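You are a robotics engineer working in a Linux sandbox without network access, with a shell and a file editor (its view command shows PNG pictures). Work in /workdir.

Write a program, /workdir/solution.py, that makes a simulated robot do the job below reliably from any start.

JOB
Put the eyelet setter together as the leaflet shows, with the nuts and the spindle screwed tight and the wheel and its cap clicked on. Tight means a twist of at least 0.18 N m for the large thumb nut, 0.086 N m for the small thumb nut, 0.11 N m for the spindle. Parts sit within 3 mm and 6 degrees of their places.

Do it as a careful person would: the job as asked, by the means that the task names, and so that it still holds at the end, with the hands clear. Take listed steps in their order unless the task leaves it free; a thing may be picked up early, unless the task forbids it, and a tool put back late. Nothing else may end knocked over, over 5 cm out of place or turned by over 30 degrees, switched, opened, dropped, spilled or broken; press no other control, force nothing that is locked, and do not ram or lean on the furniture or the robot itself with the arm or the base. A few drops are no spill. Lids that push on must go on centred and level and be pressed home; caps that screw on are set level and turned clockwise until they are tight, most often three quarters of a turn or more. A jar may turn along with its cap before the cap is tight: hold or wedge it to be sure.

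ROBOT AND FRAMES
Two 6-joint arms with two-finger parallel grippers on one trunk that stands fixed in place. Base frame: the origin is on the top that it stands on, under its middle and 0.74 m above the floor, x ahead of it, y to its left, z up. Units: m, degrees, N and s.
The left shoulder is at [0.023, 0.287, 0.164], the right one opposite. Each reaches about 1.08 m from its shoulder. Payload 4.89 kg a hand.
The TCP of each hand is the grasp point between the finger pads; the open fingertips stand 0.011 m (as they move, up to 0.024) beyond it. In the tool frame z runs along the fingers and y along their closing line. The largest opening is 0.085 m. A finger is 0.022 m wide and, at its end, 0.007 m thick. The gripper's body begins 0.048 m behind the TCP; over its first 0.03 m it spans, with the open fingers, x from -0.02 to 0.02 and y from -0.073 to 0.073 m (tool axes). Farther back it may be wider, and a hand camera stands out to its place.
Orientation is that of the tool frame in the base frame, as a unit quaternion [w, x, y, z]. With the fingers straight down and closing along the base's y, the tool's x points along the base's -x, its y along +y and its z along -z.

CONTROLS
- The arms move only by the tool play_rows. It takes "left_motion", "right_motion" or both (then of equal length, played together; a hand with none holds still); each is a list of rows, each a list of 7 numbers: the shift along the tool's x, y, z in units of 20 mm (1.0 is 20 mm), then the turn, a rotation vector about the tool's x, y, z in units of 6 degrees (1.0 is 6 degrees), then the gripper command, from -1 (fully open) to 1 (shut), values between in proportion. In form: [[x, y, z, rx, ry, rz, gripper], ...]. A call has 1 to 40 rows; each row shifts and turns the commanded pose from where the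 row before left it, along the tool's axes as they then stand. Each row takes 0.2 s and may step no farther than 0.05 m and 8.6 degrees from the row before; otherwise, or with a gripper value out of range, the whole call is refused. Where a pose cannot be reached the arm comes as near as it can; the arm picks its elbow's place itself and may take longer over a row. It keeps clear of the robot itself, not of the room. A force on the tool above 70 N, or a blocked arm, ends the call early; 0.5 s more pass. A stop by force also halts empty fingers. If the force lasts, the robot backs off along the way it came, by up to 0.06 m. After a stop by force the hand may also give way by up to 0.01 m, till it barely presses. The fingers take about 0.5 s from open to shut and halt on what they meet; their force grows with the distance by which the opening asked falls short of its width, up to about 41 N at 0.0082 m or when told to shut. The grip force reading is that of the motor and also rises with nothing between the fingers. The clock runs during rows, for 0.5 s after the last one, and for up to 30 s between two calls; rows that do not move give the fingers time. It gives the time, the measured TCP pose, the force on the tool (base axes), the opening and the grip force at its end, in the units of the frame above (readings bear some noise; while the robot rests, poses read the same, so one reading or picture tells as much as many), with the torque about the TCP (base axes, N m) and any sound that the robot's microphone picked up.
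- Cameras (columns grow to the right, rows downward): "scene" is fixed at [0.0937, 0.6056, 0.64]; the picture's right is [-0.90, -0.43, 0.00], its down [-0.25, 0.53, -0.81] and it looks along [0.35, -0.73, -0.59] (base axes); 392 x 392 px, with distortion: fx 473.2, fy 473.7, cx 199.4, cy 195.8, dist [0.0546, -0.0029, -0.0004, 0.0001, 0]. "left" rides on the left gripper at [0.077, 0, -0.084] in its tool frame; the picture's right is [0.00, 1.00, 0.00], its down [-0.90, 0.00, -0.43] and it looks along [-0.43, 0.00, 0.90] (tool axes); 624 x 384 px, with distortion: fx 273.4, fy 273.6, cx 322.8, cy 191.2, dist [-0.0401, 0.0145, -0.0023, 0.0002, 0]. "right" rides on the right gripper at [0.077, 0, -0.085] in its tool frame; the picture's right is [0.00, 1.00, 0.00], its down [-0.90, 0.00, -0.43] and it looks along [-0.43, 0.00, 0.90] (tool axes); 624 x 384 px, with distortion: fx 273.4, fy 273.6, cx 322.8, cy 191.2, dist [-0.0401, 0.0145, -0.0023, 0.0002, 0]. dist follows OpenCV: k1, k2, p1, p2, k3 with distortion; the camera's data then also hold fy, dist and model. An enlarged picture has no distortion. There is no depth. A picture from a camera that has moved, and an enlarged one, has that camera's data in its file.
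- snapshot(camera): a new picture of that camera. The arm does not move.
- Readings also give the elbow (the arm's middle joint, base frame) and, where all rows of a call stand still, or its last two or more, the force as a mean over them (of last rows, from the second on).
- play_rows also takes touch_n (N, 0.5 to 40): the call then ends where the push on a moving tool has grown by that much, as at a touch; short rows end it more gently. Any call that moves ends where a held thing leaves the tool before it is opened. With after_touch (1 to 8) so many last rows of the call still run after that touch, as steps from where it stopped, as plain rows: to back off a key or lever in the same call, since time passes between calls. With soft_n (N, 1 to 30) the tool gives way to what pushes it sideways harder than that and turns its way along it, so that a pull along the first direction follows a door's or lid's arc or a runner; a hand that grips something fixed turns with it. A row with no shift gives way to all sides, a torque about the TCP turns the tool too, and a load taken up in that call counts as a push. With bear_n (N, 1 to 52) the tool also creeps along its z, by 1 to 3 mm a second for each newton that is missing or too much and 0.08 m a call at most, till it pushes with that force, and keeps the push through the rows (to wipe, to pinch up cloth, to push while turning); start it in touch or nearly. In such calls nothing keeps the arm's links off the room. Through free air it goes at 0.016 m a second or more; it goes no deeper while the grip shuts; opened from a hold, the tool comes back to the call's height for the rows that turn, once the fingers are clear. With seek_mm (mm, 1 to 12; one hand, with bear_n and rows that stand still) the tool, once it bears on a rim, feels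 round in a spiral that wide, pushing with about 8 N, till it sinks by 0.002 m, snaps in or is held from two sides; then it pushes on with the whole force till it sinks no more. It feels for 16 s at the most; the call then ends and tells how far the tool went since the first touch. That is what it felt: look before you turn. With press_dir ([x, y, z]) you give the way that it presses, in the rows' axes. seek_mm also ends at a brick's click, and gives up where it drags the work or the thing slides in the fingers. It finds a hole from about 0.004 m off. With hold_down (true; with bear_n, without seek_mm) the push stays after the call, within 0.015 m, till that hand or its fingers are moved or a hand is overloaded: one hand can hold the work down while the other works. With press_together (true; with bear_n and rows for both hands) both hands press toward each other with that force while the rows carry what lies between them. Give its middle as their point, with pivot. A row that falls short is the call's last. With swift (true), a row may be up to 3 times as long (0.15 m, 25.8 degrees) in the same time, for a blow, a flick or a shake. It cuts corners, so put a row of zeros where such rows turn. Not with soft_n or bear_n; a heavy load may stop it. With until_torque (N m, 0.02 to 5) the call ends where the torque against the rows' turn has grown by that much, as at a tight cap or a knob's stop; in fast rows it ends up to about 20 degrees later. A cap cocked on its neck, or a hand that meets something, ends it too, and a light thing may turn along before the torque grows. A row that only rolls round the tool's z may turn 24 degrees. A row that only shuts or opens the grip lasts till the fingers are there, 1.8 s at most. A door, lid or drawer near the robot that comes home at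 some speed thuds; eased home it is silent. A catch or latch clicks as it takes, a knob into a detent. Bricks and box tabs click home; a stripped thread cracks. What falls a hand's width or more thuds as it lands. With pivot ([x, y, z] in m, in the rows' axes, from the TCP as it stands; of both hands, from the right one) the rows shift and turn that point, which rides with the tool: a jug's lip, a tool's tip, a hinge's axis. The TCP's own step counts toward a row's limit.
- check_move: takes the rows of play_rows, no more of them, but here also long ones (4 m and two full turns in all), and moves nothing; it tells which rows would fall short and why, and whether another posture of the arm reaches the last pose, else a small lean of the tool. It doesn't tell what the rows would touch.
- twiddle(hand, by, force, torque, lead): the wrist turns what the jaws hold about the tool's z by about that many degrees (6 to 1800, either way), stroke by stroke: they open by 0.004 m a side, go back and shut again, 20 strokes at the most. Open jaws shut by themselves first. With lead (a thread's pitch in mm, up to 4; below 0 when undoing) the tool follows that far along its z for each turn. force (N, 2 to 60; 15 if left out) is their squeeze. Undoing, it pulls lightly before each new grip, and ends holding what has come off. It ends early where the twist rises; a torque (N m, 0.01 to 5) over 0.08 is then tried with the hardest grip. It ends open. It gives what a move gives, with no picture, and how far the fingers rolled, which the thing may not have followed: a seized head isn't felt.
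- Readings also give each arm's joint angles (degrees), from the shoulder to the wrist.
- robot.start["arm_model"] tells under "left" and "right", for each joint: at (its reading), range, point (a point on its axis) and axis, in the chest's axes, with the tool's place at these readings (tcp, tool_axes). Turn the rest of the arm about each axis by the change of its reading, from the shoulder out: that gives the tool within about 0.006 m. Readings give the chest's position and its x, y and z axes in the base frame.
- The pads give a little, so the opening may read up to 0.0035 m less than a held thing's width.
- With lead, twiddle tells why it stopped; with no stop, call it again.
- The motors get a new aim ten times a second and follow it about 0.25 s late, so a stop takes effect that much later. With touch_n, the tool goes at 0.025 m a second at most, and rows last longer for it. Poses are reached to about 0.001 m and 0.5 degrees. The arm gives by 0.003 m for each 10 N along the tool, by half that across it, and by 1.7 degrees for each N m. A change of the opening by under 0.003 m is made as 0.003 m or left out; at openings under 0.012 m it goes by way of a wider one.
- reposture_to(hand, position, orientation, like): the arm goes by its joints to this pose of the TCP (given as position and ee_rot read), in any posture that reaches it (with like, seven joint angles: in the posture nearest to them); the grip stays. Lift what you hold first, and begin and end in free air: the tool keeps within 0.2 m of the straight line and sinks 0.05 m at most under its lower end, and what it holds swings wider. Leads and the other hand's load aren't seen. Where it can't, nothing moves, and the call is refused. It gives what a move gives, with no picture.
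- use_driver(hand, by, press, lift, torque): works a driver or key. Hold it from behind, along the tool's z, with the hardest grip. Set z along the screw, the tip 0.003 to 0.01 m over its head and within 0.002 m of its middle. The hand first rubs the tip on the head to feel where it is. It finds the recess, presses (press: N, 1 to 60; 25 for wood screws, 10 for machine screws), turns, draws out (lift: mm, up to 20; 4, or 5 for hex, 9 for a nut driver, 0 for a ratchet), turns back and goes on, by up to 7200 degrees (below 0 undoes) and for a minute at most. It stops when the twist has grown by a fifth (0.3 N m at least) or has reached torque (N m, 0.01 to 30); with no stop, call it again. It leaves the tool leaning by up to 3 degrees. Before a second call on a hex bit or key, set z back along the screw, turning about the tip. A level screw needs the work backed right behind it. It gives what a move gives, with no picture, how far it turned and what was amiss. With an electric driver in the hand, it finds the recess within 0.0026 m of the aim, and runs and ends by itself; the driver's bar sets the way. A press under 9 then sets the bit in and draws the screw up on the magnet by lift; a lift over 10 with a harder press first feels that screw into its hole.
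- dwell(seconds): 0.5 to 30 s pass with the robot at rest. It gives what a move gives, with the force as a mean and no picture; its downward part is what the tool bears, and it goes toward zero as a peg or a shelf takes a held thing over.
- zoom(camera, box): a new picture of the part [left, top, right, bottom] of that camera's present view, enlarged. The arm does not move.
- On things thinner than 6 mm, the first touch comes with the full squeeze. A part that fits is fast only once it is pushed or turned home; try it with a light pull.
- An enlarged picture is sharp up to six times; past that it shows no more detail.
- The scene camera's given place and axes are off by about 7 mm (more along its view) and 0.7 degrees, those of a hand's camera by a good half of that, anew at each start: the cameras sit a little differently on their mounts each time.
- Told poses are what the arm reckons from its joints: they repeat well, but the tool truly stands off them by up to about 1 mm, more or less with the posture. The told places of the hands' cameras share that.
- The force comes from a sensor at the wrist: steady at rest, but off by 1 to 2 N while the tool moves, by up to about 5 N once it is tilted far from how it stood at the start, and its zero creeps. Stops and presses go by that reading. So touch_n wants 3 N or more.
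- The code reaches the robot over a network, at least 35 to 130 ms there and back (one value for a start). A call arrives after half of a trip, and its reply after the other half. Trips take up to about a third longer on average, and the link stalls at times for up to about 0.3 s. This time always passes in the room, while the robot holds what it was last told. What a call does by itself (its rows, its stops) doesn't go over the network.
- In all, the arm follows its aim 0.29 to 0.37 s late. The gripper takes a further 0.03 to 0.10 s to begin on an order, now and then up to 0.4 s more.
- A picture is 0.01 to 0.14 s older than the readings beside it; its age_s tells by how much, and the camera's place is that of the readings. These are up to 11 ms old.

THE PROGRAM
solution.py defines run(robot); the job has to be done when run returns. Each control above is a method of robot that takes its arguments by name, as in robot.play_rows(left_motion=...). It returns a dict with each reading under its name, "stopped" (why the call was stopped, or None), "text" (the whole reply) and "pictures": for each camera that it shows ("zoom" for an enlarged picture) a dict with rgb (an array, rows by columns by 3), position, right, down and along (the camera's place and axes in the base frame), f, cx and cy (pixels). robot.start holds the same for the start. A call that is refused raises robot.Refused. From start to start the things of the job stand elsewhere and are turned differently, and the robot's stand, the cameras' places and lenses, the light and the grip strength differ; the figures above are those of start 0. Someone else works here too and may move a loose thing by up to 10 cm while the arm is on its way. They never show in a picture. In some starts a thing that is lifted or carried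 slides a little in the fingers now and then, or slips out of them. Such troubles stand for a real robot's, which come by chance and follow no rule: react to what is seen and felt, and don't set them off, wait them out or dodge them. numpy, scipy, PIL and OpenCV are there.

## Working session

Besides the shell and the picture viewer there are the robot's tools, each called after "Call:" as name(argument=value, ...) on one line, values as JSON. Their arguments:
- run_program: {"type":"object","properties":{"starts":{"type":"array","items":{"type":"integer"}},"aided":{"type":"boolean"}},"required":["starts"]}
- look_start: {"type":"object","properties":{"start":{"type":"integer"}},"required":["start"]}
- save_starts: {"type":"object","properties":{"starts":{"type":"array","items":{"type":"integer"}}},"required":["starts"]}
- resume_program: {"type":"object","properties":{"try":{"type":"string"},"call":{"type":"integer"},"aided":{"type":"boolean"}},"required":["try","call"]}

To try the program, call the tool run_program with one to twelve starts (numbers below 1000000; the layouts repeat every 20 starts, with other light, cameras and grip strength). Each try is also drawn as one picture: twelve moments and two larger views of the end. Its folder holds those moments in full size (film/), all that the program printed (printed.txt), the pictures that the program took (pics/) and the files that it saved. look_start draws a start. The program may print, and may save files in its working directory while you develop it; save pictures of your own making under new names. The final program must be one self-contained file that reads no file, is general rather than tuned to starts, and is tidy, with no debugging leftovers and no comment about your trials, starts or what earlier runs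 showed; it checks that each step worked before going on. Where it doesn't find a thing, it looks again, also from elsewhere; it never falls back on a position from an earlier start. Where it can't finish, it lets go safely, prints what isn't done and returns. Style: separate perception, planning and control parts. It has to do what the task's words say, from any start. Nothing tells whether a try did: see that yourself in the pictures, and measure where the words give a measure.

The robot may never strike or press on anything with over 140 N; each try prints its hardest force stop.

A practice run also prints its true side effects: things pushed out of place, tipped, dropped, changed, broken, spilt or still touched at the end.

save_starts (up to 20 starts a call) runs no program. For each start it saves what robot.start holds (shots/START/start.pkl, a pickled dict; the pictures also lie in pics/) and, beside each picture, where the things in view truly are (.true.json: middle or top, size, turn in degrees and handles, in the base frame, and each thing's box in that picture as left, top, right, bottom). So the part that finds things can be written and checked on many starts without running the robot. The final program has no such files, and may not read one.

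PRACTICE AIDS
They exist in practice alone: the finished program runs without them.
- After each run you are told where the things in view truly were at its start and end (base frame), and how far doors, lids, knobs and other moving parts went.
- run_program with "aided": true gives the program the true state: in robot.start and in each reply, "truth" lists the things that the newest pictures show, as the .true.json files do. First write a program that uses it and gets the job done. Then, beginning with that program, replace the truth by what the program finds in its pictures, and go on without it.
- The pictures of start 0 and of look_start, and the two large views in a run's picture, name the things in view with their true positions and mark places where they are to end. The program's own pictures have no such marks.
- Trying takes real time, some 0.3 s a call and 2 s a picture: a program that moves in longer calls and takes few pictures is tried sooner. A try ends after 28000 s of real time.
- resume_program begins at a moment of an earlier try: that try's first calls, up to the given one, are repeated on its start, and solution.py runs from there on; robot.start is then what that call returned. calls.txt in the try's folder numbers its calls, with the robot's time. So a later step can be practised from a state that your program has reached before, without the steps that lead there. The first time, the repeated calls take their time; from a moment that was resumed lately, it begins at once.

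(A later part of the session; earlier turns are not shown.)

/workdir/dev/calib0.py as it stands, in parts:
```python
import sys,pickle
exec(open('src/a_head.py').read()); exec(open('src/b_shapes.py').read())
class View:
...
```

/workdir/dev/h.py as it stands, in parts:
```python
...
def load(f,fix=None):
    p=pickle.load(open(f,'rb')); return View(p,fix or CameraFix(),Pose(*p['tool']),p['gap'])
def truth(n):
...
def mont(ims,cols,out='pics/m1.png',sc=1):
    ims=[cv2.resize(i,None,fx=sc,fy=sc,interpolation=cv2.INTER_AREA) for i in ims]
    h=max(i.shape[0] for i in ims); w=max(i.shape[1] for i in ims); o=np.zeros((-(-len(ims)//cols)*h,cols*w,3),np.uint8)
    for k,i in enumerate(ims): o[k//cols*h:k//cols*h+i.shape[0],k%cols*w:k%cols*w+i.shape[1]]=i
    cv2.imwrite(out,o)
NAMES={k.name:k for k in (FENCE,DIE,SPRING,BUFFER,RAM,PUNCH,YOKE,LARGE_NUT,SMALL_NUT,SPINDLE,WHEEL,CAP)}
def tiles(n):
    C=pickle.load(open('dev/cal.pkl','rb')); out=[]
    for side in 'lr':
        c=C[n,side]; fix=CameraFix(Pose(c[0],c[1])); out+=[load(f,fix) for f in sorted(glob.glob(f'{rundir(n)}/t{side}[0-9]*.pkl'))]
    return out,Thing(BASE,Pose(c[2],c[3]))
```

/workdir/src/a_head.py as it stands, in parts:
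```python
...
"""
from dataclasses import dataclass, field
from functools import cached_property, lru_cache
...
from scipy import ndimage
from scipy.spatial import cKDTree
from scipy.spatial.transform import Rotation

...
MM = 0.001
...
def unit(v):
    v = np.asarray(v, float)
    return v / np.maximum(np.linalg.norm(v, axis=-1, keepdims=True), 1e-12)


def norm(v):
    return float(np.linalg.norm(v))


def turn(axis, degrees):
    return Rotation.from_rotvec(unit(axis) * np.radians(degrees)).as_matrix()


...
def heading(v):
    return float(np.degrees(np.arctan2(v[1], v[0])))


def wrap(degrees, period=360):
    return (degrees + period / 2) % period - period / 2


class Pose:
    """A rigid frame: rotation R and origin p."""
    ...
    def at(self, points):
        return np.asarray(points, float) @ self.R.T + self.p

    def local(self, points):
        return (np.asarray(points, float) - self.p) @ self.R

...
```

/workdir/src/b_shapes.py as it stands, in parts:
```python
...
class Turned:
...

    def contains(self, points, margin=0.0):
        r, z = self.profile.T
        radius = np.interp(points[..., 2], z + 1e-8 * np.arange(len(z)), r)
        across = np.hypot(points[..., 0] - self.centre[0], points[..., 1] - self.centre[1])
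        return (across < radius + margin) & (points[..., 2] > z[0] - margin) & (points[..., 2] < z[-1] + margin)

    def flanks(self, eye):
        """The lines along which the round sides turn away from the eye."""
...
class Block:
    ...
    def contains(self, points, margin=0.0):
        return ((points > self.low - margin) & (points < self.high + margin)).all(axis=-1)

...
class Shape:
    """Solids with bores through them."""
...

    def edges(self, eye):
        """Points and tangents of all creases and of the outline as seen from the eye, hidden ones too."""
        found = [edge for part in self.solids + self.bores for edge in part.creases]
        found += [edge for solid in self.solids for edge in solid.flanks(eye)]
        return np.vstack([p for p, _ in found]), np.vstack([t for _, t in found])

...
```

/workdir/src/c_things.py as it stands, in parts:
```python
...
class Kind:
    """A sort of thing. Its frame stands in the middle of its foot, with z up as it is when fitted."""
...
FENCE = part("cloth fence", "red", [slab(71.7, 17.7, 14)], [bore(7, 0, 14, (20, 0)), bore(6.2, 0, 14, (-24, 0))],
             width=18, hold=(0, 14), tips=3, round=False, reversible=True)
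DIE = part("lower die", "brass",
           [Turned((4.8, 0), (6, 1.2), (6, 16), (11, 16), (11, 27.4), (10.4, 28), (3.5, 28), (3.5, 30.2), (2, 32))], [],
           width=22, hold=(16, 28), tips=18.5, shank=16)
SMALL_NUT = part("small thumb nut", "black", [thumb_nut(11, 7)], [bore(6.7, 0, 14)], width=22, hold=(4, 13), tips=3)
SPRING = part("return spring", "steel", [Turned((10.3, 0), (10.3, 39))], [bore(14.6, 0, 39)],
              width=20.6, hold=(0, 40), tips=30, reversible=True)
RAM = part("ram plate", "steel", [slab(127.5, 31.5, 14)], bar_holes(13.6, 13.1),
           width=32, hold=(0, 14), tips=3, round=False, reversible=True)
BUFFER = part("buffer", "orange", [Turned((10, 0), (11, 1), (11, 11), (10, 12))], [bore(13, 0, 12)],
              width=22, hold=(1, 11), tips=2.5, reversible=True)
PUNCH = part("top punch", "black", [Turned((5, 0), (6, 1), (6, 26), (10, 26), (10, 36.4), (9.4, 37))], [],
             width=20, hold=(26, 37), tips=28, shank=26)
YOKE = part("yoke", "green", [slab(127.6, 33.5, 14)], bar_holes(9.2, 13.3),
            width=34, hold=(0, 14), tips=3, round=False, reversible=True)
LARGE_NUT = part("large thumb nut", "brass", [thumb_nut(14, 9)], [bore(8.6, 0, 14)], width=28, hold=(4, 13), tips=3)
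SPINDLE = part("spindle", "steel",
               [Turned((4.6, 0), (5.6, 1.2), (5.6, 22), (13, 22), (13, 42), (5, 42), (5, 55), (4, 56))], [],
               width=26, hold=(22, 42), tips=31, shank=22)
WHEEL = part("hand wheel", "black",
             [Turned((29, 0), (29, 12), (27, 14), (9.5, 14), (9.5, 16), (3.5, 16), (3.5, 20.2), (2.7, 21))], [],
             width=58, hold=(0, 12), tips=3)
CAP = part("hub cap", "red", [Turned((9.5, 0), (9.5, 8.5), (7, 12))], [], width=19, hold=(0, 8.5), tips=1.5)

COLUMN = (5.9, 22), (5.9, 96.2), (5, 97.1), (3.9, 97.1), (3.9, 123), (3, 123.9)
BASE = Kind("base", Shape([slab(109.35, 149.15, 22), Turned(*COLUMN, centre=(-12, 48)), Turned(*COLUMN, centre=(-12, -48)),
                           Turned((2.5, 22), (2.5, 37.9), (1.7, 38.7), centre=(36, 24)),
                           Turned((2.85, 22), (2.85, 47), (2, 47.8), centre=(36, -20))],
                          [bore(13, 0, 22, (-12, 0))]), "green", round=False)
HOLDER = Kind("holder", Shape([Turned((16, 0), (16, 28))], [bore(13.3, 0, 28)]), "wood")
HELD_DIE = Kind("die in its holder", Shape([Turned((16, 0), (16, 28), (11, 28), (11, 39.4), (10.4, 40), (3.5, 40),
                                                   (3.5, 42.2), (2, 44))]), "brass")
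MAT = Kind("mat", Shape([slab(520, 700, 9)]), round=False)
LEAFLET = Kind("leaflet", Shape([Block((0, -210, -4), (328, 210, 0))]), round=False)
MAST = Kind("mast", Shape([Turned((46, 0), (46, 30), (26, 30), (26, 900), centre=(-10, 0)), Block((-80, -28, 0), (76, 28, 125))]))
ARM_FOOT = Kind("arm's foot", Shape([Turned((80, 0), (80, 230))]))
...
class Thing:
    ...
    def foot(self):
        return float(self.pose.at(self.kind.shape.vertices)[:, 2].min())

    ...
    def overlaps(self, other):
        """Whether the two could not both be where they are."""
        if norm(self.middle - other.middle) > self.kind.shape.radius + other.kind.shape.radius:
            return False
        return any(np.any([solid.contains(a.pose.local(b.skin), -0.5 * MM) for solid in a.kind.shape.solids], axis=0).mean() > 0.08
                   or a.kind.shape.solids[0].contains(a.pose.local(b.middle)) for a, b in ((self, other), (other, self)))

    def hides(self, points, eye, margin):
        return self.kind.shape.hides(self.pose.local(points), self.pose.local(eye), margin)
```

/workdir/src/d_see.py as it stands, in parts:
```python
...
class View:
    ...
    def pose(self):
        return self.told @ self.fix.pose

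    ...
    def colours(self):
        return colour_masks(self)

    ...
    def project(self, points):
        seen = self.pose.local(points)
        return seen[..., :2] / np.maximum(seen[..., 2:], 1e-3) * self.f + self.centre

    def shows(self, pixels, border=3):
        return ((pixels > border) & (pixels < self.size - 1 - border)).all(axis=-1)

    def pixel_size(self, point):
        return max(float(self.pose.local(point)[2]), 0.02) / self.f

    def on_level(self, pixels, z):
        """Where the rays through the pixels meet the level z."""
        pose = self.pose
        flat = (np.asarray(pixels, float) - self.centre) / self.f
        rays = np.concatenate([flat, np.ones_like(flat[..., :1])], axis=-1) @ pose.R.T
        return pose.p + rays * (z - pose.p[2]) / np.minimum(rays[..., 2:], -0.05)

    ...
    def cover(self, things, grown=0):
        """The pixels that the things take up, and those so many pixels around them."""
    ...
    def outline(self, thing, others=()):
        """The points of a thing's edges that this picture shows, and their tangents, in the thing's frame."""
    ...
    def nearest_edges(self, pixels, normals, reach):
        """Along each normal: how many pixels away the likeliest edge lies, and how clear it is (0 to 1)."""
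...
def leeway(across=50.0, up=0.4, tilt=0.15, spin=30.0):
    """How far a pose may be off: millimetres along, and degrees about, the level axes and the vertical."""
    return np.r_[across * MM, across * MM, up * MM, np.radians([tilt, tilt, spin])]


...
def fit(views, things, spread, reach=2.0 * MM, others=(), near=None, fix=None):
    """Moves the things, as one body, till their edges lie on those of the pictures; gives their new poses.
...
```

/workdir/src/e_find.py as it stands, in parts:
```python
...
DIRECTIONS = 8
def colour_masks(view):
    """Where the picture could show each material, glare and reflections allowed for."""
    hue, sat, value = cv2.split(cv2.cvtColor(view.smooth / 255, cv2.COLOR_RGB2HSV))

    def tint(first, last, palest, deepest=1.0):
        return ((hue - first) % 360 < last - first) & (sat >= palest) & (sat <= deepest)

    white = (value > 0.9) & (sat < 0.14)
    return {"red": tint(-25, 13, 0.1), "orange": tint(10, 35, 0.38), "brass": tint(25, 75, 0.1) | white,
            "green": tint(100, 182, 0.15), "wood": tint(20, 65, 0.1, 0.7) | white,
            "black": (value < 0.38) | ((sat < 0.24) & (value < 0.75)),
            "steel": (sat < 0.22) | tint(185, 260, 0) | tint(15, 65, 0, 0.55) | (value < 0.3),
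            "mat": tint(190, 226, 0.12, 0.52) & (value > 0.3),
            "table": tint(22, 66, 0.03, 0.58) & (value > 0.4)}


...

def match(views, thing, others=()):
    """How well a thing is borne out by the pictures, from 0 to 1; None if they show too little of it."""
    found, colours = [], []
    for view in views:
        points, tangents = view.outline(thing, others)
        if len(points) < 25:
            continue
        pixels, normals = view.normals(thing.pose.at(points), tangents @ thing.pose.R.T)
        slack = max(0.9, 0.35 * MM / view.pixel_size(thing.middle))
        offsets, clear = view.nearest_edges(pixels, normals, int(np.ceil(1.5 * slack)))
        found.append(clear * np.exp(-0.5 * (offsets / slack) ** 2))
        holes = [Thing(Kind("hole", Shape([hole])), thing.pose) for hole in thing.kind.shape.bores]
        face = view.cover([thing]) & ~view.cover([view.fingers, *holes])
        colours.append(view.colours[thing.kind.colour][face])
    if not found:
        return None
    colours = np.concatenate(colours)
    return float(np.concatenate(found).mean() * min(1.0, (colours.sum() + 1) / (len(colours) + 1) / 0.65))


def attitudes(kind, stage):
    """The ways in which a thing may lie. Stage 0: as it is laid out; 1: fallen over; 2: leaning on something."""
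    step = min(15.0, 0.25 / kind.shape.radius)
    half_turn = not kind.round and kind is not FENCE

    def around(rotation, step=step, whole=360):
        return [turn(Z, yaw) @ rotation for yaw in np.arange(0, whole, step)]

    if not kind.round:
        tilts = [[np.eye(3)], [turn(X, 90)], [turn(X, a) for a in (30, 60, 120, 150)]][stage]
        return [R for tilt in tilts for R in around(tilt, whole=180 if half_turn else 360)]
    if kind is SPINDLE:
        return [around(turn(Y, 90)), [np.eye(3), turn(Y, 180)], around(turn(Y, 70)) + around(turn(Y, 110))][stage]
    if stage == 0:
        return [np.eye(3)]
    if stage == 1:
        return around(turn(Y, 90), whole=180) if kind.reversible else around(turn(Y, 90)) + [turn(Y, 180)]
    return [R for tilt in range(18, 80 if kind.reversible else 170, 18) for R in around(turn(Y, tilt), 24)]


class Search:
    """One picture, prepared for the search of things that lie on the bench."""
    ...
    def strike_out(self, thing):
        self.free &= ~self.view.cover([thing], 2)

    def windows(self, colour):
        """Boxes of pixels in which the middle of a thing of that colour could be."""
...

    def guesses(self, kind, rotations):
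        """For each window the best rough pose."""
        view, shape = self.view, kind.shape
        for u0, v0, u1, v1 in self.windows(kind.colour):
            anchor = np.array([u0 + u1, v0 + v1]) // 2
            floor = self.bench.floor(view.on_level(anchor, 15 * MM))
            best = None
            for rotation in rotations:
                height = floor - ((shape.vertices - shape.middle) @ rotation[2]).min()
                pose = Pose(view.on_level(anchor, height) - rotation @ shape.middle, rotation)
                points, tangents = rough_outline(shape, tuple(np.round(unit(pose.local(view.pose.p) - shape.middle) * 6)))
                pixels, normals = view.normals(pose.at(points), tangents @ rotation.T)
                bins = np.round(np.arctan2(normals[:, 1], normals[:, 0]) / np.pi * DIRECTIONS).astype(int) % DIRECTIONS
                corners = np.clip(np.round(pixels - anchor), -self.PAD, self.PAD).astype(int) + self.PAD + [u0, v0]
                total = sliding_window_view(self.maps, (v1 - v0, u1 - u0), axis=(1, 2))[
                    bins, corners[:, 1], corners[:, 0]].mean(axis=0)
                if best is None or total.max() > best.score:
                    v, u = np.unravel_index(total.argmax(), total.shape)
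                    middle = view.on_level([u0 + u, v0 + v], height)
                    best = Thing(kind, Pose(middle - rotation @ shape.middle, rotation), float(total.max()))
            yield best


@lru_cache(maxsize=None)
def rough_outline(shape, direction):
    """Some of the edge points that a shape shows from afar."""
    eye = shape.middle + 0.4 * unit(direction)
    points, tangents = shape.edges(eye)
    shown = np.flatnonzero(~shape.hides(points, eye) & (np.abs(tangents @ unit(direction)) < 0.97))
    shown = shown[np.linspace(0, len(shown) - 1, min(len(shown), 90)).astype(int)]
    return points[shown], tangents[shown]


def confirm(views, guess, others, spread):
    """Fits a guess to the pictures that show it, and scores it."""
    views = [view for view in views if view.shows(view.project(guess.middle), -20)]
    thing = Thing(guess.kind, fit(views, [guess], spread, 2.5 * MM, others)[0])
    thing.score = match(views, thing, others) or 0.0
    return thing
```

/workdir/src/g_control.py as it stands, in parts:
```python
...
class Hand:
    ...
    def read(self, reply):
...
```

```bash
cd /workdir && ls runs runs/012_start20 | head -80; ls start0/pics; python3 -c "
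import pickle
for t in pickle.load(open('runs/012_start20/truth.pkl','rb')): print(t)
" | cut -c1-330
```

```text
runs:
002_start1
003_start0
004_start0
005_start0
006_start0
007_start0
008_start0
009_start0
010_start23
010_start26
010_start30
010_start35
011_start0
012_start20
012_start21
012_start22
012_start23
012_start24
012_start25
012_start26
012_start27
012_start28
012_start29
013_start30
013_start31
013_start32
013_start33
013_start34
013_start35
013_start36
013_start37
013_start38
013_start39
014_start29
015_start29

runs/012_start20:
calls.txt
cl0.pkl
cl0.png
cl1.pkl
cl1.png
cl2.pkl
cl2.png
cl3.pkl
cl3.png
cr0.pkl
cr0.png
cr1.pkl
cr1.png
cr2.pkl
cr2.png
cr3.pkl
cr3.png
film
film.png
pics
printed.txt
solution.py
tl00.pkl
tl00.png
tl01.pkl
tl01.png
tl10.pkl
tl10.png
tl11.pkl
tl11.png
tl20.pkl
tl20.png
tl21.pkl
tl21.png
tr00.pkl
tr00.png
tr01.pkl
tr01.png
tr10.pkl
tr10.png
tr11.pkl
tr11.png
000_left.json
000_left.png
000_right.json
000_right.png
000_scene.json
000_scene.png
{'name': 'lower die', 'centre': [0.48, -0.005, 0.037], 'size': [0.022, 0.022, 0.032], 'yaw': -90.0, 'tilt': 0, 'foot_top_z': [0.021, 0.053]}
{'name': 'cloth fence', 'centre': [0.27, -0.14, 0.016], 'size': [0.072, 0.018, 0.014], 'yaw': -87.0, 'tilt': 0, 'foot_top_z': [0.009, 0.023]}
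{'name': 'return spring', 'centre': [0.414, 0.175, 0.029], 'size': [0.021, 0.021, 0.04], 'yaw': -161.0, 'tilt': 0, 'foot_top_z': [0.009, 0.049]}
{'name': 'buffer', 'centre': [0.232, 0.113, 0.015], 'size': [0.022, 0.022, 0.012], 'yaw': 59.0, 'tilt': 0, 'foot_top_z': [0.009, 0.021]}
{'name': 'return spring', 'centre': [0.427, -0.306, 0.029], 'size': [0.021, 0.021, 0.04], 'yaw': -54.0, 'tilt': 0, 'foot_top_z': [0.009, 0.049]}
{'name': 'buffer', 'centre': [0.309, -0.247, 0.015], 'size': [0.022, 0.022, 0.012], 'yaw': -107.0, 'tilt': 0, 'foot_top_z': [0.009, 0.021]}
{'name': 'ram plate', 'centre': [0.36, 0.162, 0.016], 'size': [0.128, 0.032, 0.014], 'yaw': -87.0, 'tilt': 0, 'foot_top_z': [0.009, 0.023]}
{'name': 'top punch', 'centre': [0.499, -0.428, 0.028], 'size': [0.02, 0.02, 0.037], 'yaw': -34.0, 'tilt': 0, 'foot_top_z': [0.009, 0.046]}
{'name': 'yoke', 'centre': [0.37, -0.43, 0.016], 'size': [0.128, 0.034, 0.014], 'yaw': -18.0, 'tilt': 0, 'foot_top_z': [0.009, 0.023]}
{'name': 'large thumb nut', 'centre': [0.154, -0.114, 0.007], 'size': [0.028, 0.028, 0.014], 'yaw': 50.0, 'tilt': 0, 'foot_top_z': [0.0, 0.014]}
{'name': 'large thumb nut', 'centre': [0.265, -0.275, 0.016], 'size': [0.028, 0.028, 0.014], 'yaw': 90.0, 'tilt': 0, 'foot_top_z': [0.009, 0.023]}
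{'name': 'small thumb nut', 'centre': [0.275, 0.141, 0.016], 'size': [0.022, 0.022, 0.014], 'yaw': -168.0, 'tilt': 0, 'foot_top_z': [0.009, 0.023]}
{'name': 'spindle', 'centre': [0.491, -0.21, 0.022], 'size': [0.026, 0.026, 0.056], 'yaw': -122.0, 'tilt': 90, 'foot_top_z': [0.009, 0.035]}
{'name': 'hand wheel', 'centre': [0.548, 0.169, 0.02], 'size': [0.058, 0.058, 0.021], 'yaw': -26.0, 'tilt': 0, 'foot_top_z': [0.009, 0.03]}
{'name': 'hub cap', 'centre': [0.439, -0.254, 0.015], 'size': [0.019, 0.019, 0.012], 'yaw': -122.0, 'tilt': 0, 'foot_top_z': [0.009, 0.021]}
{'name': 'leaflet', 'centre': [0.634, -0.14, 0.142], 'size': [0.42, 0.193, 0.265], 'yaw': -90.0, 'tilt': 0, 'foot_top_z': [0.009, 0.274]}
```

View /workdir/runs/012_start20/wide.png

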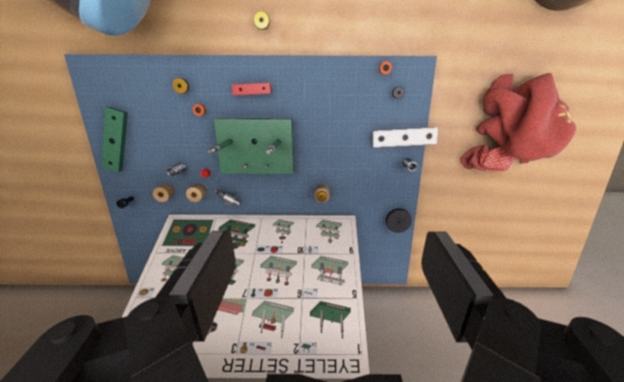

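```bash
cd /workdir && python3 - <<'E'
import re
s=open('src/c_things.py').read()
a=s.index('HELD_DIE = '); b=s.index('MAT = ')
s=s[:a]+s[b:]
s=s.replace('''COLUMN = ''','''PARTS = (FENCE, DIE, SMALL_NUT, SPRING, SPRING, RAM, BUFFER, BUFFER, PUNCH, YOKE, LARGE_NUT, LARGE_NUT, SPINDLE, WHEEL, CAP)

COLUMN = ''')
open('src/c_things.py','w').write(s)
s=open('src/a_head.py').read()
s=s.replace("from scipy.spatial import cKDTree\n","from scipy.optimize import Bounds, LinearConstraint, milp\n").replace("from dataclasses","from collections import Counter\nfrom dataclasses")
open('src/a_head.py','w').write(s)
E
cat > src/e_know.py <<'E'


def best_explanation(candidates, wanted, least):
    """The set of candidates with the best scores in which none overlap and no kind is there too often."""
    candidates = [thing for thing in candidates if thing.score > least]
    if not candidates:
        return []
    rows = [[thing.kind is kind for thing in candidates] for kind in wanted]
    limits = list(wanted.values())
    for i, a in enumerate(candidates):
        for b in candidates[:i]:
            if a.overlaps(b):
                rows.append([thing is a or thing is b for thing in candidates])
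                limits.append(1)
    gains = np.array([thing.score - 0.8 * least for thing in candidates])
    chosen = milp(-gains, constraints=LinearConstraint(np.array(rows, float), ub=limits), integrality=1, bounds=Bounds(0, 1)).x
    return [thing for thing, take in zip(candidates, chosen) if take > 0.5]


def find_base(view):
    """Rough places of what could be the base, the likeliest first."""
    mask = cv2.morphologyEx(view.colours["green"].astype(np.uint8), cv2.MORPH_OPEN, np.ones((3, 3)))
    slab_size = BASE.shape.solids[0].high - BASE.shape.solids[0].low
    places = []
    for contour in cv2.findContours(mask, cv2.RETR_EXTERNAL, cv2.CHAIN_APPROX_NONE)[0]:
        points = view.on_level(contour[:, 0], MAT_TOP + slab_size[2])[:, :2]
        middle, sides, yaw = cv2.minAreaRect(points.astype(np.float32))
        misfit = norm(np.sort(sides) - slab_size[:2])
        if misfit < 0.06:
            places.append((misfit, Pose([*middle, MAT_TOP], turn(Z, yaw + 90 * (sides[0] > sides[1])))))
    return [pose for _, pose in sorted(places, key=lambda place: place[0])]


class Bench:
    """What is known of the work place and of where the parts are."""

    def __init__(self, base, arm_feet):
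        self.base = Thing(BASE, base)
        self.mat = Thing(MAT, Pose(base.p + [0.09, 0, -MAT_TOP]))
        self.leaflet = Thing(LEAFLET, Pose(base.p + [0.157, 0, 0], turn(Y, -54)))
        self.robot = [Thing(MAST, Pose())] + [Thing(ARM_FOOT, Pose([*foot[:2], 0])) for foot in arm_feet]
        self.holders, self.loose, self.fitted = [], [], []

    @property
    def setter(self):
        return [self.base, *self.fitted]

    @property
    def things(self):
        return [*self.setter, *self.holders, *self.loose, self.leaflet, *self.robot]

    def missing(self):
        return Counter(PARTS) - Counter(thing.kind for thing in self.loose + self.fitted)

    def floor(self, point):
        return MAT_TOP if MAT.shape.solids[0].contains(self.mat.pose.local([*point[:2], MM])) else 0.0

    def holds(self, points):
        """Whether parts could lie at these places."""
        return (points[..., 0] > 0.02) & (np.abs(points[..., 1] - self.mat.pose.p[1]) < 0.42)

    def in_holder(self, kind, holder):
        return Pose(holder.pose.p + Z * (HOLDER.shape.high[2] - kind.shank))

    def fit_furniture(self, views):
        self.mat.pose = fit(views, [self.mat], leeway(30, 0.01, 0.01, 3), 15 * MM, self.things)[0]
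        self.leaflet.pose = fit(views, [self.leaflet], leeway(30, 0.01, 0.5, 3), 15 * MM)[0]

    def search(self, views):
        """Looks in the pictures for the parts that aren't accounted for."""
        searches = [Search(view, self, self.things) for view in views]
        candidates = []
        for stage, least in enumerate((0.42, 0.42, 0.3)):
            wanted = self.missing() + Counter({HOLDER: 4 * (not self.holders)})
            for kind, count in wanted.items():
                guesses = [guess for search in searches for guess in search.guesses(kind, attitudes(kind, stage))]
                for guess in distinct(guesses, count + 3):
                    candidates.append(confirm(views, guess, self.things, STAGE_LEEWAY[stage]))
            self.adopt(best_explanation(candidates, wanted, least), searches)
            wanted = self.missing()
            candidates += [confirm(views, Thing(kind, self.in_holder(kind, holder)), self.things, leeway(0.5))
                           for kind in wanted if kind.shank for holder in self.holders if stage == 0]
            candidates = [thing for thing in candidates if thing.kind in wanted and not any(map(thing.overlaps, self.things))]
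            self.adopt(best_explanation(candidates, wanted, least), searches)
            if not self.missing():
                break

    def adopt(self, things, searches):
        for thing in things:
            (self.holders if thing.kind is HOLDER else self.loose).append(thing)
            for search in searches:
                search.strike_out(thing)
E
cat >> src/e_find.py <<'E'


STAGE_LEEWAY = leeway(5, 0.5, 0.3, 10), leeway(5, 1, 4, 10), leeway(5, 5, 15, 15)


def distinct(guesses, count):
    """The best guesses, without those that repeat a better one."""
    kept = []
    for guess in sorted(guesses, key=lambda guess: -guess.score):
        axis = 2 if guess.kind.round else 0
        if not any(norm(guess.middle - other.middle) < 4 * MM and guess.pose.R[:, axis] @ other.pose.R[:, axis] > 0.9
                   for other in kept):
            kept.append(guess)
    return kept[:count]
E
sed -i 's/^MAT = Kind("mat".*/MAT_TOP = 9 * MM\nMAT = Kind("mat", Shape([slab(520, 700, MAT_TOP \/ MM)]), round=False)/' src/c_things.py
cat > dev/det2.py <<'E'
exec(open('/workdir/dev/h.py').read())
for n in map(int,sys.argv[1:]):
    vs,b=tiles(n); t0=time.time(); bench=Bench(b.pose,[[.06,.42],[.06,-.42]]); m0=bench.mat.pose; l0=bench.leaflet.pose
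    bench.fit_furniture(vs); bench.search(vs); tr=truth(n); s=''
    for o in bench.loose:
        c=[t for t in tr if t['name']==o.kind.name]
        if not c: s+=f' ?{o.kind.name} {o.score:.2f}'; continue
        near=min(c,key=lambda t:norm(o.middle-t['centre'])); d=norm(o.middle-near['centre']); dt=abs(near['tilt']-o.pose.tilt)
        if d>.003 or dt>8 or o.score<.45: s+=f' [{o.kind.name} sc{o.score:.2f} d{d/MM:.0f} tilt{o.pose.tilt:.0f}/{near["tilt"]}]'
        if o.kind is FENCE and abs(wrap(o.pose.yaw-near['yaw']))>5: s+=f' fenceyaw{o.pose.yaw:.0f}/{near["yaw"]}'
        if o.kind is SPINDLE: s+=f' sp{wrap(heading(o.pose.axis)-near["yaw"]):.0f}'
    print(n,round(time.time()-t0,1),'H',len(bench.holders),'miss',[k.name for k in bench.missing()],np.round((bench.mat.pose.p-m0.p)[:2]/MM),np.round((bench.leaflet.pose.p-l0.p)[:2]/MM),s,flush=True)
    pickle.dump([(t.kind.name,t.pose.p,t.pose.R,t.score) for t in bench.loose+bench.holders],open(f'/tmp/found{n}.pkl','wb'))
E
export OMP_NUM_THREADS=1; (python3 dev/det2.py $(seq 20 29) > /tmp/a.txt 2>&1 & python3 dev/det2.py $(seq 30 39) > /tmp/b.txt 2>&1; wait); cat /tmp/a.txt /tmp/b.txt
```

```text
20 9.9 H 3 miss ['lower die'] [-0. -0.] [3. 2.]  [small thumb nut sc0.44 d2 tilt0/0] [return spring sc0.42 d1 tilt0/0] sp-180 [ram plate sc0.53 d577 tilt94/0] [buffer sc0.41 d3 tilt0/0]
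21 7.0 H 3 miss ['lower die'] [-0.  1.] [4. 3.]  [yoke sc0.75 d3 tilt0/0] [spindle sc0.44 d1 tilt90/90] sp-180
22 8.7 H 3 miss ['lower die'] [-1.  2.] [3. 4.]  [cloth fence sc0.81 d3 tilt0/0] [return spring sc0.65 d4 tilt0/0] [top punch sc0.57 d272 tilt0/0] [hand wheel sc0.65 d4 tilt0/0] [hub cap sc0.68 d3 tilt0/0] [spindle sc0.41 d3 tilt90/90] sp180 [return spring sc0.34 d77 tilt14/0]
23 5.9 H 3 miss [] [-1.  0.] [3. 2.]  [large thumb nut sc0.45 d5 tilt0/38] sp-179 [lower die sc0.49 d461 tilt92/0]
24 7.8 H 3 miss ['lower die'] [-0.  1.] [ 3. -2.]  sp180 [top punch sc0.41 d6 tilt19/0]
25 6.5 H 3 miss ['lower die'] [ 0. -0.] [ 4. -2.]  sp180
26 6.9 H 3 miss ['lower die'] [0. 0.] [4. 3.]  [return spring sc0.54 d3 tilt0/0] [buffer sc0.68 d3 tilt0/0] sp180 [hand wheel sc0.60 d4 tilt0/0]
27 12.1 H 3 miss ['lower die'] [-1.  0.] [ 3. -2.]  [return spring sc0.43 d2 tilt0/0] sp-180 [hand wheel sc0.51 d3 tilt0/0] [ram plate sc0.42 d2 tilt159/0] [top punch sc0.65 d4 tilt2/0]
28 5.8 H 3 miss ['lower die'] [0. 0.] [ 3. -2.]  [return spring sc0.43 d2 tilt0/0] [spindle sc0.43 d1 tilt90/90] sp180 [hub cap sc0.43 d1 tilt0/0]
29 7.0 H 3 miss ['lower die'] [ 0. -0.] [ 2. -1.]  sp-180
30 8.2 H 3 miss ['lower die'] [ 0. -0.] [4. 1.]  sp179
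31 7.2 H 3 miss ['lower die'] [-0.  0.] [ 4. -2.]  [return spring sc0.54 d4 tilt0/0] sp179
32 8.0 H 3 miss ['lower die'] [-0.  0.] [ 2. -2.]  [spindle sc0.39 d1 tilt90/90] sp-180
33 7.8 H 3 miss ['lower die'] [-1.  1.] [3. 3.]  sp180 [small thumb nut sc0.43 d4 tilt8/0]
34 7.3 H 3 miss ['lower die'] [-0.  0.] [ 3. -2.]  [spindle sc0.43 d1 tilt90/90] sp-180
35 6.8 H 3 miss [] [-0. -0.] [ 4. -2.]  sp-180 [lower die sc0.34 d428 tilt118/0]
36 7.5 H 3 miss ['lower die'] [-1. -0.] [3. 2.]  [spindle sc0.39 d1 tilt90/90] sp-179
37 7.2 H 3 miss ['lower die'] [-1.  0.] [2. 2.]  sp147
38 6.5 H 3 miss ['lower die'] [-0. -0.] [ 4. -2.]  sp180
39 7.0 H 3 miss ['lower die'] [-0.  0.] [3. 3.]  [return spring sc0.57 d3 tilt0/0] [return spring sc0.51 d3 tilt0/0] [spindle sc0.43 d2 tilt90/90] sp180
```

```bash
cd /workdir && python3 - <<'E'
s=open('src/c_things.py').read()
a=s.index('        return any(np.any([solid.contains'); b=s.index('    def hides(self, points, eye, margin):')
s=s[:a]+'''        return any(a.kind.shape.contains(a.pose.local(b.skin), -0.5 * MM).mean() > 0.08
                   or norm(a.middle - b.middle) < 6 * MM for a, b in ((self, other), (other, self)))

'''+s[b:]
open('src/c_things.py','w').write(s)
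s=open('src/b_shapes.py').read()
s=s.replace('''    def edges(self, eye):''','''    def contains(self, points, margin=0.0):
        inside = np.any([solid.contains(points, margin) for solid in self.solids], axis=0)
        for hole in self.bores:
            inside &= ~hole.contains(points, -margin)
        return inside

    def edges(self, eye):''')
open('src/b_shapes.py','w').write(s)
E
cat > /tmp/t.py <<'E'
exec(open('/workdir/dev/h.py').read())
for n in (22,26,27,20):
    vs,b=tiles(n); tr=truth(n)
    for name,p,R,sc in pickle.load(open(f'/tmp/found{n}.pkl','rb')):
        if name not in ('hand wheel','buffer','cloth fence','ram plate','top punch'): continue
        t=Thing(NAMES[name],Pose(p,R)); s=''
        near=min([x for x in tr if x['name']==name],key=lambda x:norm(t.middle-x['centre']))
        if norm(t.middle-near['centre'])>.01 or t.pose.tilt>5: t.pose=Pose([*near['centre'][:2],near['foot_top_z'][0]],turn(Z,near['yaw']))
        for k,v in enumerate(vs):
            if v.shows(v.project(t.middle),10):
                c=confirm([v],t,[b],leeway(5,.1,.1,5)); s+=f" {'lr'[k//6]}{k%6}:{np.round((c.middle-near['centre'])[:2]/MM,1)}{c.score:.2f}"
        print(n,name[:8],np.round(near['centre'][:2],2),s)
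E
OMP_NUM_THREADS=1 python3 /tmp/t.py
```

```text
22 cloth fe [0.26 0.05]  l3:[-0.3 -0. ]0.87 l4:[-0.3 -0.5]0.87 l5:[-0.  -0.4]0.89 r2:[-0.3 -0.2]0.88 r3:[-0.1 -0.2]0.89 r4:[ 0.4 -0.4]0.80 r5:[ 0.5 -0.4]0.82
22 ram plat [0.37 0.3 ]  l2:[0.  1.7]0.66 r3:[0.2 0.5]0.71
22 buffer [0.24 0.33]  l2:[-0.7  2. ]0.69 l4:[0.1 1.5]0.74 r3:[-0.3  1.3]0.72 r5:[0.2 0.8]0.75
22 buffer [ 0.32 -0.05]  l3:[-0.1 -0.1]0.74 r2:[ 0.3 -0.7]0.65
22 top punc [ 0.39 -0.16]  l3:[-0.5  1.9]0.66 r2:[-0.  -1.2]0.72
22 hand whe [0.45 0.34]  l0:[1.1 2.5]0.71 l2:[0.9 2.1]0.66 r1:[0.7 1.8]0.69 r3:[0.9 1.7]0.64
26 cloth fe [0.22 0.08]  l5:[ 0.6 -0.1]0.83 r4:[ 0.4 -0.7]0.78 r5:[ 0.3 -0.7]0.76
26 ram plat [0.3  0.38]  l2:[0.9 1. ]0.82 r3:[1.5 0.6]0.76
26 buffer [0.28 0.04]  l3:[ 0.9 -0.1]0.73 r2:[ 0.5 -0.1]0.67 r3:[ 0.5 -0.1]0.66
26 buffer [0.49 0.4 ]  l0:[1.8 1.3]0.73 r1:[2.5 0.9]0.78
26 top punc [ 0.42 -0.07]  l1:[ 1.7 -0.9]0.67 l3:[ 1.4 -0.5]0.69 r0:[ 0.9 -0.6]0.77 r2:[ 0.7 -1.1]0.71
26 hand whe [0.56 0.39]  l0:[2.5 1.5]0.67 r1:[2.8 0.8]0.62
27 cloth fe [0.22 0.01]  l5:[ 0.8 -0. ]0.83 r4:[ 0.9 -0.3]0.84 r5:[ 1.1 -0.3]0.87
27 buffer [0.29 0.22]  l2:[0.2 0.1]0.76 r3:[ 1.8 -0.1]0.73
27 buffer [0.29 0.01]  l3:[ 0.9 -0.4]0.73 r2:[ 1.2 -0.2]0.67 r3:[ 1.3 -0.1]0.67
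27 hand whe [0.51 0.32]  l0:[0.7 1.4]0.69 r1:[2.1 0.7]0.64
27 ram plat [0.41 0.34]  l0:[-0.2  0.5]0.71 l2:[-0.5  0.3]0.77 r1:[ 1.5 -1. ]0.74 r3:[ 1.6 -1.6]0.75
27 top punc [ 0.49 -0.19]  l1:[ 2.5 -1.5]0.70 r0:[ 1.8 -1.5]0.68
20 cloth fe [ 0.27 -0.14]  l2:[ 1.1 -0.8]0.83 l3:[ 1.3 -0.8]0.84 l4:[ 1.2 -0.3]0.64 l5:[ 1.2 -0.4]0.65 r2:[ 1.9 -0.2]0.89 r3:[ 1.9 -0.4]0.89 r4:[ 1.3 -1.1]0.88 r5:[ 1.5 -1.3]0.86
20 buffer [ 0.31 -0.25]  l3:[ 1.5 -0.4]0.70 r2:[ 1.6 -0.2]0.66
20 hand whe [0.55 0.17]  l0:[ 0.8 -0. ]0.59 r1:[3.1 0.1]0.64
20 ram plat [0.36 0.16]  l2:[ 0.2 -0.5]0.62 r3:[ 2.6 -1.3]0.75
20 buffer [0.23 0.11]  l2:[ 0.3 -0.5]0.67 l4:[0.3 0.3]0.66 r3:[ 2.7 -0. ]0.80 r5:[ 2.3 -1.3]0.78
20 top punc [ 0.5  -0.43]  l1:[ 2.6 -1.3]0.63 r0:[ 1.3 -1.2]0.70
```

```bash
cd /workdir && python3 - <<'E'
s=open('src/e_find.py').read()
a=s.index('def match('); b=s.index('def attitudes')
s=s[:a]+'''def match(view, thing, others=()):
    """How well a thing is borne out by a picture, from 0 to 1; None if that shows too little of it."""
    points, tangents = view.outline(thing, others)
    if len(points) < 25:
        return None
    pixels, normals = view.normals(thing.pose.at(points), tangents @ thing.pose.R.T)
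    slack = max(0.9, 0.35 * MM / view.pixel_size(thing.middle))
    offsets, clear = view.nearest_edges(pixels, normals, int(np.ceil(1.5 * slack)))
    holes = [Thing(Kind("hole", Shape([hole])), thing.pose) for hole in thing.kind.shape.bores]
    tinted = view.colours[thing.kind.colour][view.cover([thing]) & ~view.cover([view.fingers, *holes])]
    return float((clear * np.exp(-0.5 * (offsets / slack) ** 2)).mean() * min(1.0, (tinted.sum() + 1) / (len(tinted) + 1) / 0.65))


'''+s[b:]
a=s.index('def confirm('); b=s.index('STAGE_LEEWAY')
s=s[:a]+'''def confirm(views, guess, others, spread):
    """Fits a guess to each picture that shows it; gives the best fit with the mean score."""
    fits = []
    for view in views:
        if view.shows(view.project(guess.middle), 8):
            thing = Thing(guess.kind, fit([view], [guess], spread, 3 * MM, others)[0])
            thing.score = match(view, thing, others)
            fits += [thing] * (thing.score is not None)
    if not fits:
        return Thing(guess.kind, guess.pose)
    return Thing(guess.kind, max(fits, key=lambda thing: thing.score).pose, float(np.mean([thing.score for thing in fits])))


'''+s[b:]
open('src/e_find.py','w').write(s)
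E
sed -i 's/if d>.003 or dt>8 or o.score<.45/if d>.006 or dt>8 or o.score<.52/; s/if o.kind is SPINDLE: s+=/if o.kind is SPINDLE and abs(wrap(heading(o.pose.axis)-near["yaw"]+180))>5: s+=/' dev/det2.py
cat > dev/det2.sh <<'E'
export OMP_NUM_THREADS=1; (python3 dev/det2.py $(seq 20 29) > /tmp/a.txt 2>&1 & python3 dev/det2.py $(seq 30 39) > /tmp/b.txt 2>&1; wait); cat /tmp/a.txt /tmp/b.txt
E
sh dev/det2.sh
```

```text
20 8.8 H 3 miss [] [-0. -0.] [3. 2.]  [spindle sc0.47 d2 tilt90/90]
21 7.1 H 3 miss [] [-0.  1.] [4. 3.]  [spindle sc0.50 d1 tilt90/90]
22 8.1 H 3 miss [] [-1.  2.] [3. 4.]  [top punch sc0.58 d272 tilt0/0] [spindle sc0.45 d2 tilt90/90] [return spring sc0.50 d423 tilt20/0]
23 6.9 H 3 miss [] [-1.  0.] [3. 2.]  [large thumb nut sc0.44 d5 tilt0/38] [spindle sc0.45 d1 tilt90/90]
24 7.2 H 3 miss [] [-0.  1.] [ 3. -2.]  [top punch sc0.53 d9 tilt2/0]
25 5.9 H 3 miss [] [ 0. -0.] [ 4. -2.] 
26 6.2 H 3 miss [] [0. 0.] [4. 3.] 
27 7.9 H 3 miss [] [-1.  0.] [ 3. -2.]  [top punch sc0.66 d8 tilt2/0]
28 6.5 H 3 miss [] [0. 0.] [ 3. -2.]  [return spring sc0.52 d1 tilt0/0] [hub cap sc0.46 d2 tilt0/0]
29 6.4 H 3 miss [] [ 0. -0.] [ 2. -1.]  [spindle sc0.51 d1 tilt90/90]
30 7.9 H 3 miss [] [ 0. -0.] [4. 1.]  [top punch sc0.50 d15 tilt26/0]
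31 7.2 H 3 miss [] [-0.  0.] [ 4. -2.] 
32 6.8 H 3 miss [] [-0.  0.] [ 2. -2.]  [spindle sc0.50 d1 tilt90/90]
33 6.9 H 3 miss [] [-1.  1.] [3. 3.] 
34 6.9 H 3 miss [] [-0.  0.] [ 3. -2.] 
35 6.0 H 3 miss [] [-0. -0.] [ 4. -2.] 
36 5.9 H 3 miss [] [-1. -0.] [3. 2.]  [spindle sc0.44 d0 tilt90/90]
37 6.9 H 3 miss [] [-1.  0.] [2. 2.]  sp147
38 6.3 H 3 miss [] [-0. -0.] [ 4. -2.] 
39 6.5 H 3 miss [] [-0.  0.] [3. 3.]  [spindle sc0.47 d2 tilt90/90]
```

```bash
cd /workdir && cat > /tmp/t.py <<'E'
exec(open('/workdir/dev/h.py').read())
ims=[]
for n,name in ((22,'return spring'),(22,'top punch'),(24,'top punch'),(27,'top punch'),(30,'top punch'),(23,'large thumb nut'),(36,'spindle'),(28,'hub cap')):
    vs,b=tiles(n); tr=truth(n); bench=Bench(b.pose,[[.06,.42],[.06,-.42]]); kind=NAMES[name]
    S=[Search(v,bench,bench.things) for v in vs]
    G=distinct([g for s in S for g in s.guesses(kind,attitudes(kind,0))],9)
    print(n,name,[(round(g.score,2),round(confirm(vs,g,bench.things,STAGE_LEEWAY[0]).score,2),min(tr,key=lambda x:norm(g.middle-x['centre']))['name'][-5:],round(min(norm(g.middle-x['centre']) for x in tr)/MM)) for g in G])
    for x in tr:
        if x['name']==name:
            print('  true',x['centre'],x['tilt'])
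            for v in [v for v in vs if v.shows(v.project(np.array(x['centre'])),8)][:2]:
                u=v.project(np.array(x['centre'])); ims.append(cv2.resize(cv2.getRectSubPix(v.rgb[:,:,::-1].copy(),(80,80),tuple(map(float,u))),None,fx=2,fy=2,interpolation=cv2.INTER_CUBIC))
mont(ims,7)
E
OMP_NUM_THREADS=1 python3 /tmp/t.py
```

```text
22 return spring [(0.76, 0.65, 'pring', 2), (0.74, 0.52, 'pring', 1), (0.61, 0.36, 'b nut', 13), (0.54, 0.25, 'uffer', 15), (0.53, 0.23, 'uffer', 14), (0.49, 0.24, 'uffer', 23), (0.47, 0.24, 'uffer', 31), (0.46, 0.29, 'r die', 9), (0.46, 0.3, 'pring', 11)]
  true [0.296, 0.092, 0.029] 0
  true [0.443, -0.223, 0.029] 0
22 top punch [(0.89, 0.42, 'b nut', 12), (0.86, 0.14, 'uffer', 13), (0.75, 0.16, 'uffer', 14), (0.75, 0.58, 'pring', 2), (0.74, 0.69, 'punch', 2), (0.67, 0.11, 'uffer', 21), (0.66, 0.29, 'b nut', 18), (0.63, 0.48, 'pring', 3), (0.62, 0.08, 'uffer', 29)]
  true [0.388, -0.163, 0.028] 0
24 top punch [(0.8, 0.13, 'uffer', 13), (0.79, 0.14, 'uffer', 14), (0.79, 0.41, 'b nut', 13), (0.77, 0.13, 'uffer', 14), (0.77, 0.48, 'b nut', 13), (0.72, 0.12, 'uffer', 16), (0.72, 0.52, 'pring', 2), (0.67, 0.09, 'uffer', 23), (0.67, 0.48, 'pring', 2)]
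  true [0.512, -0.096, 0.028] 0
27 top punch [(0.89, 0.42, 'b nut', 13), (0.83, 0.19, 'uffer', 14), (0.82, 0.2, 'uffer', 13), (0.76, 0.57, 'pring', 2), (0.73, 0.65, 'punch', 2), (0.69, 0.2, 'uffer', 17), (0.66, 0.16, 'uffer', 23), (0.64, 0.5, 'pring', 2), (0.61, 0.19, 'uffer', 15)]
  true [0.491, -0.193, 0.028] 0
30 top punch [(0.82, 0.1, 'uffer', 14), (0.76, 0.58, 'pring', 2), (0.76, 0.09, 'uffer', 13), (0.71, 0.36, 'b nut', 14), (0.68, 0.64, 'punch', 1), (0.68, 0.13, 'uffer', 21), (0.66, 0.52, 'pring', 2), (0.65, 0.09, 'uffer', 22), (0.57, 0.24, 'b nut', 29)]
  true [0.445, -0.047, 0.028] 0
23 large thumb nut [(0.83, 0.64, 'b nut', 2), (0.65, 0.44, 'b nut', 5), (0.64, 0.32, 'r die', 22), (0.51, 0.27, 'r die', 25), (0.42, 0.05, 'uffer', 5), (0.41, 0.14, 'pring', 41), (0.41, 0.25, 'r die', 21), (0.4, 0.22, 'indle', 39), (0.4, 0.05, 'uffer', 4)]
  true [0.202, 0.156, 0.012] 38
  true [0.319, -0.163, 0.016] 0
36 spindle [(0.46, 0.44, 'indle', 1), (0.38, 0.21, 'pring', 26), (0.37, 0.33, 'punch', 158), (0.36, 0.17, 'pring', 16), (0.36, 0.22, 'fence', 27), (0.35, 0.23, 'pring', 14), (0.35, 0.18, 'pring', 14), (0.35, 0.29, 'r die', 223), (0.35, 0.43, 'indle', 3)]
  true [0.468, -0.387, 0.022] 90
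28 hub cap [(0.69, 0.05, 'uffer', 1), (0.68, 0.46, 'b cap', 2), (0.67, 0.04, 'uffer', 0), (0.33, 0.23, 'fence', 28), (0.32, 0.23, 'fence', 26), (0.29, 0.22, 'fence', 30), (0.27, 0.24, 'fence', 30), (0.26, 0.15, 'fence', 12), (0.23, 0.16, 'b cap', 6)]
  true [0.487, -0.283, 0.015] 0
```

View /workdir/pics/m1.png

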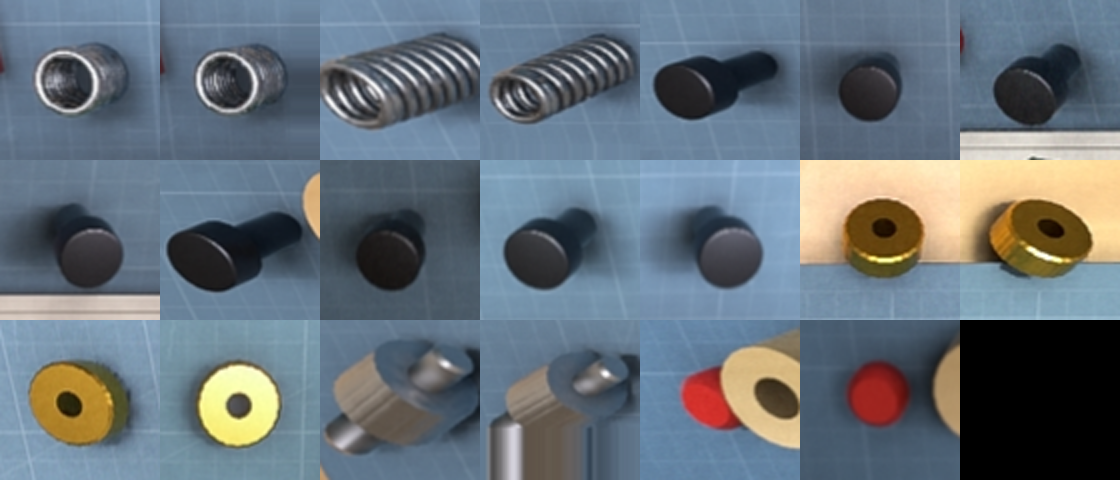

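```bash
cd /workdir && python3 - <<'E'
s=open('src/e_find.py').read()
s=s.replace('''    white = (value > 0.9) & (sat < 0.14)
''','''    white = (value > 0.9) & (sat < 0.14)
    glints = cv2.dilate(cv2.morphologyEx(value, cv2.MORPH_TOPHAT, np.ones((7, 7))), np.ones((3, 3))) > 0.12
''').replace('''"black": (value < 0.38) | ((sat < 0.24) & (value < 0.75)),''','''"black": ((value < 0.38) | ((sat < 0.24) & (value < 0.75))) & ~glints,''')
a=s.index('    def guesses('); b=s.index('def confirm(')
s=s[:a]+'''    def guesses(self, kind, rotations):
        """For each window the best rough pose."""
        view, shape = self.view, kind.shape
        tinted = np.pad((self.free & view.colours[kind.colour]).astype(np.float32), self.PAD)
        for u0, v0, u1, v1 in self.windows(kind.colour):
            anchor = np.array([u0 + u1, v0 + v1]) // 2
            floor = self.bench.floor(view.on_level(anchor, 15 * MM))
            maps = sliding_window_view(self.maps, (v1 - v0, u1 - u0), axis=(1, 2))
            tints = sliding_window_view(tinted, (v1 - v0, u1 - u0))

            def corners(pixels):
                return (np.clip(np.round(pixels - anchor), -self.PAD, self.PAD).astype(int) + self.PAD + [u0, v0]).T[::-1]

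            best = None
            for rotation in rotations:
                height = floor - ((shape.vertices - shape.middle) @ rotation[2]).min()
                pose = Pose(view.on_level(anchor, height) - rotation @ shape.middle, rotation)
                points, tangents, face = rough_looks(shape, tuple(np.round(unit(pose.local(view.pose.p) - shape.middle) * 6)))
                pixels, normals = view.normals(pose.at(points), tangents @ rotation.T)
                bins = np.round(np.arctan2(normals[:, 1], normals[:, 0]) / np.pi * DIRECTIONS).astype(int) % DIRECTIONS
                total = maps[(bins, *corners(pixels))].mean(axis=0)
                total *= np.minimum(1.0, tints[tuple(corners(view.project(pose.at(face))))].mean(axis=0) / 0.6)
                if best is None or total.max() > best.score:
                    v, u = np.unravel_index(total.argmax(), total.shape)
                    middle = view.on_level([u0 + u, v0 + v], height)
                    best = Thing(kind, Pose(middle - rotation @ shape.middle, rotation), float(total.max()))
            yield best


def some(indices, count):
    return indices[np.linspace(0, len(indices) - 1, min(len(indices), count)).astype(int)]


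@lru_cache(maxsize=None)
def rough_looks(shape, direction):
    """Some of the edge points that a shape shows from afar, their tangents, and some points within its outline."""
    eye = shape.middle + 0.4 * unit(direction)
    points, tangents = shape.edges(eye)
    shown = some(np.flatnonzero(~shape.hides(points, eye) & (np.abs(tangents @ unit(direction)) < 0.97)), 90)
    inner = shape.middle + 0.8 * (shape.skin - shape.middle)
    return points[shown], tangents[shown], inner[some(np.flatnonzero(shape.contains(inner, MM)), 30)]


'''+s[b:]
open('src/e_find.py','w').write(s)
E
sed -i 's/distinct(guesses, count + 3)/distinct(guesses, count + 4)/' src/e_know.py; sh dev/det2.sh
```

```text
20 8.6 H 3 miss [] [-0. -0.] [3. 2.]  [spindle sc0.47 d2 tilt90/90]
21 8.4 H 3 miss [] [-0.  1.] [4. 3.]  [spindle sc0.50 d1 tilt90/90]
22 8.1 H 3 miss [] [-1.  2.] [3. 4.]  [return spring sc0.52 d1 tilt0/0] [spindle sc0.45 d2 tilt90/90]
23 8.1 H 3 miss [] [-1.  0.] [3. 2.]  [large thumb nut sc0.44 d5 tilt0/38] [spindle sc0.45 d1 tilt90/90]
24 8.2 H 3 miss [] [-0.  1.] [ 3. -2.] 
25 7.5 H 3 miss [] [ 0. -0.] [ 4. -2.] 
26 7.6 H 3 miss [] [0. 0.] [4. 3.] 
27 8.3 H 3 miss [] [-1.  0.] [ 3. -2.] 
28 6.8 H 3 miss [] [0. 0.] [ 3. -2.]  [return spring sc0.52 d1 tilt0/0] [hub cap sc0.46 d2 tilt0/0]
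29 8.0 H 3 miss [] [ 0. -0.] [ 2. -1.]  [spindle sc0.51 d1 tilt90/90]
30 8.1 H 3 miss [] [ 0. -0.] [4. 1.] 
31 8.9 H 3 miss [] [-0.  0.] [ 4. -2.] 
32 8.4 H 3 miss [] [-0.  0.] [ 2. -2.]  [spindle sc0.50 d1 tilt90/90]
33 8.3 H 3 miss [] [-1.  1.] [3. 3.] 
34 9.0 H 3 miss [] [-0.  0.] [ 3. -2.] 
35 8.1 H 3 miss [] [-0. -0.] [ 4. -2.] 
36 7.4 H 3 miss [] [-1. -0.] [3. 2.]  [spindle sc0.44 d0 tilt90/90]
37 8.3 H 3 miss [] [-1.  0.] [2. 2.]  sp147
38 7.9 H 3 miss [] [-0. -0.] [ 4. -2.] 
39 8.4 H 3 miss [] [-0.  0.] [3. 3.]  [spindle sc0.47 d2 tilt90/90]
```

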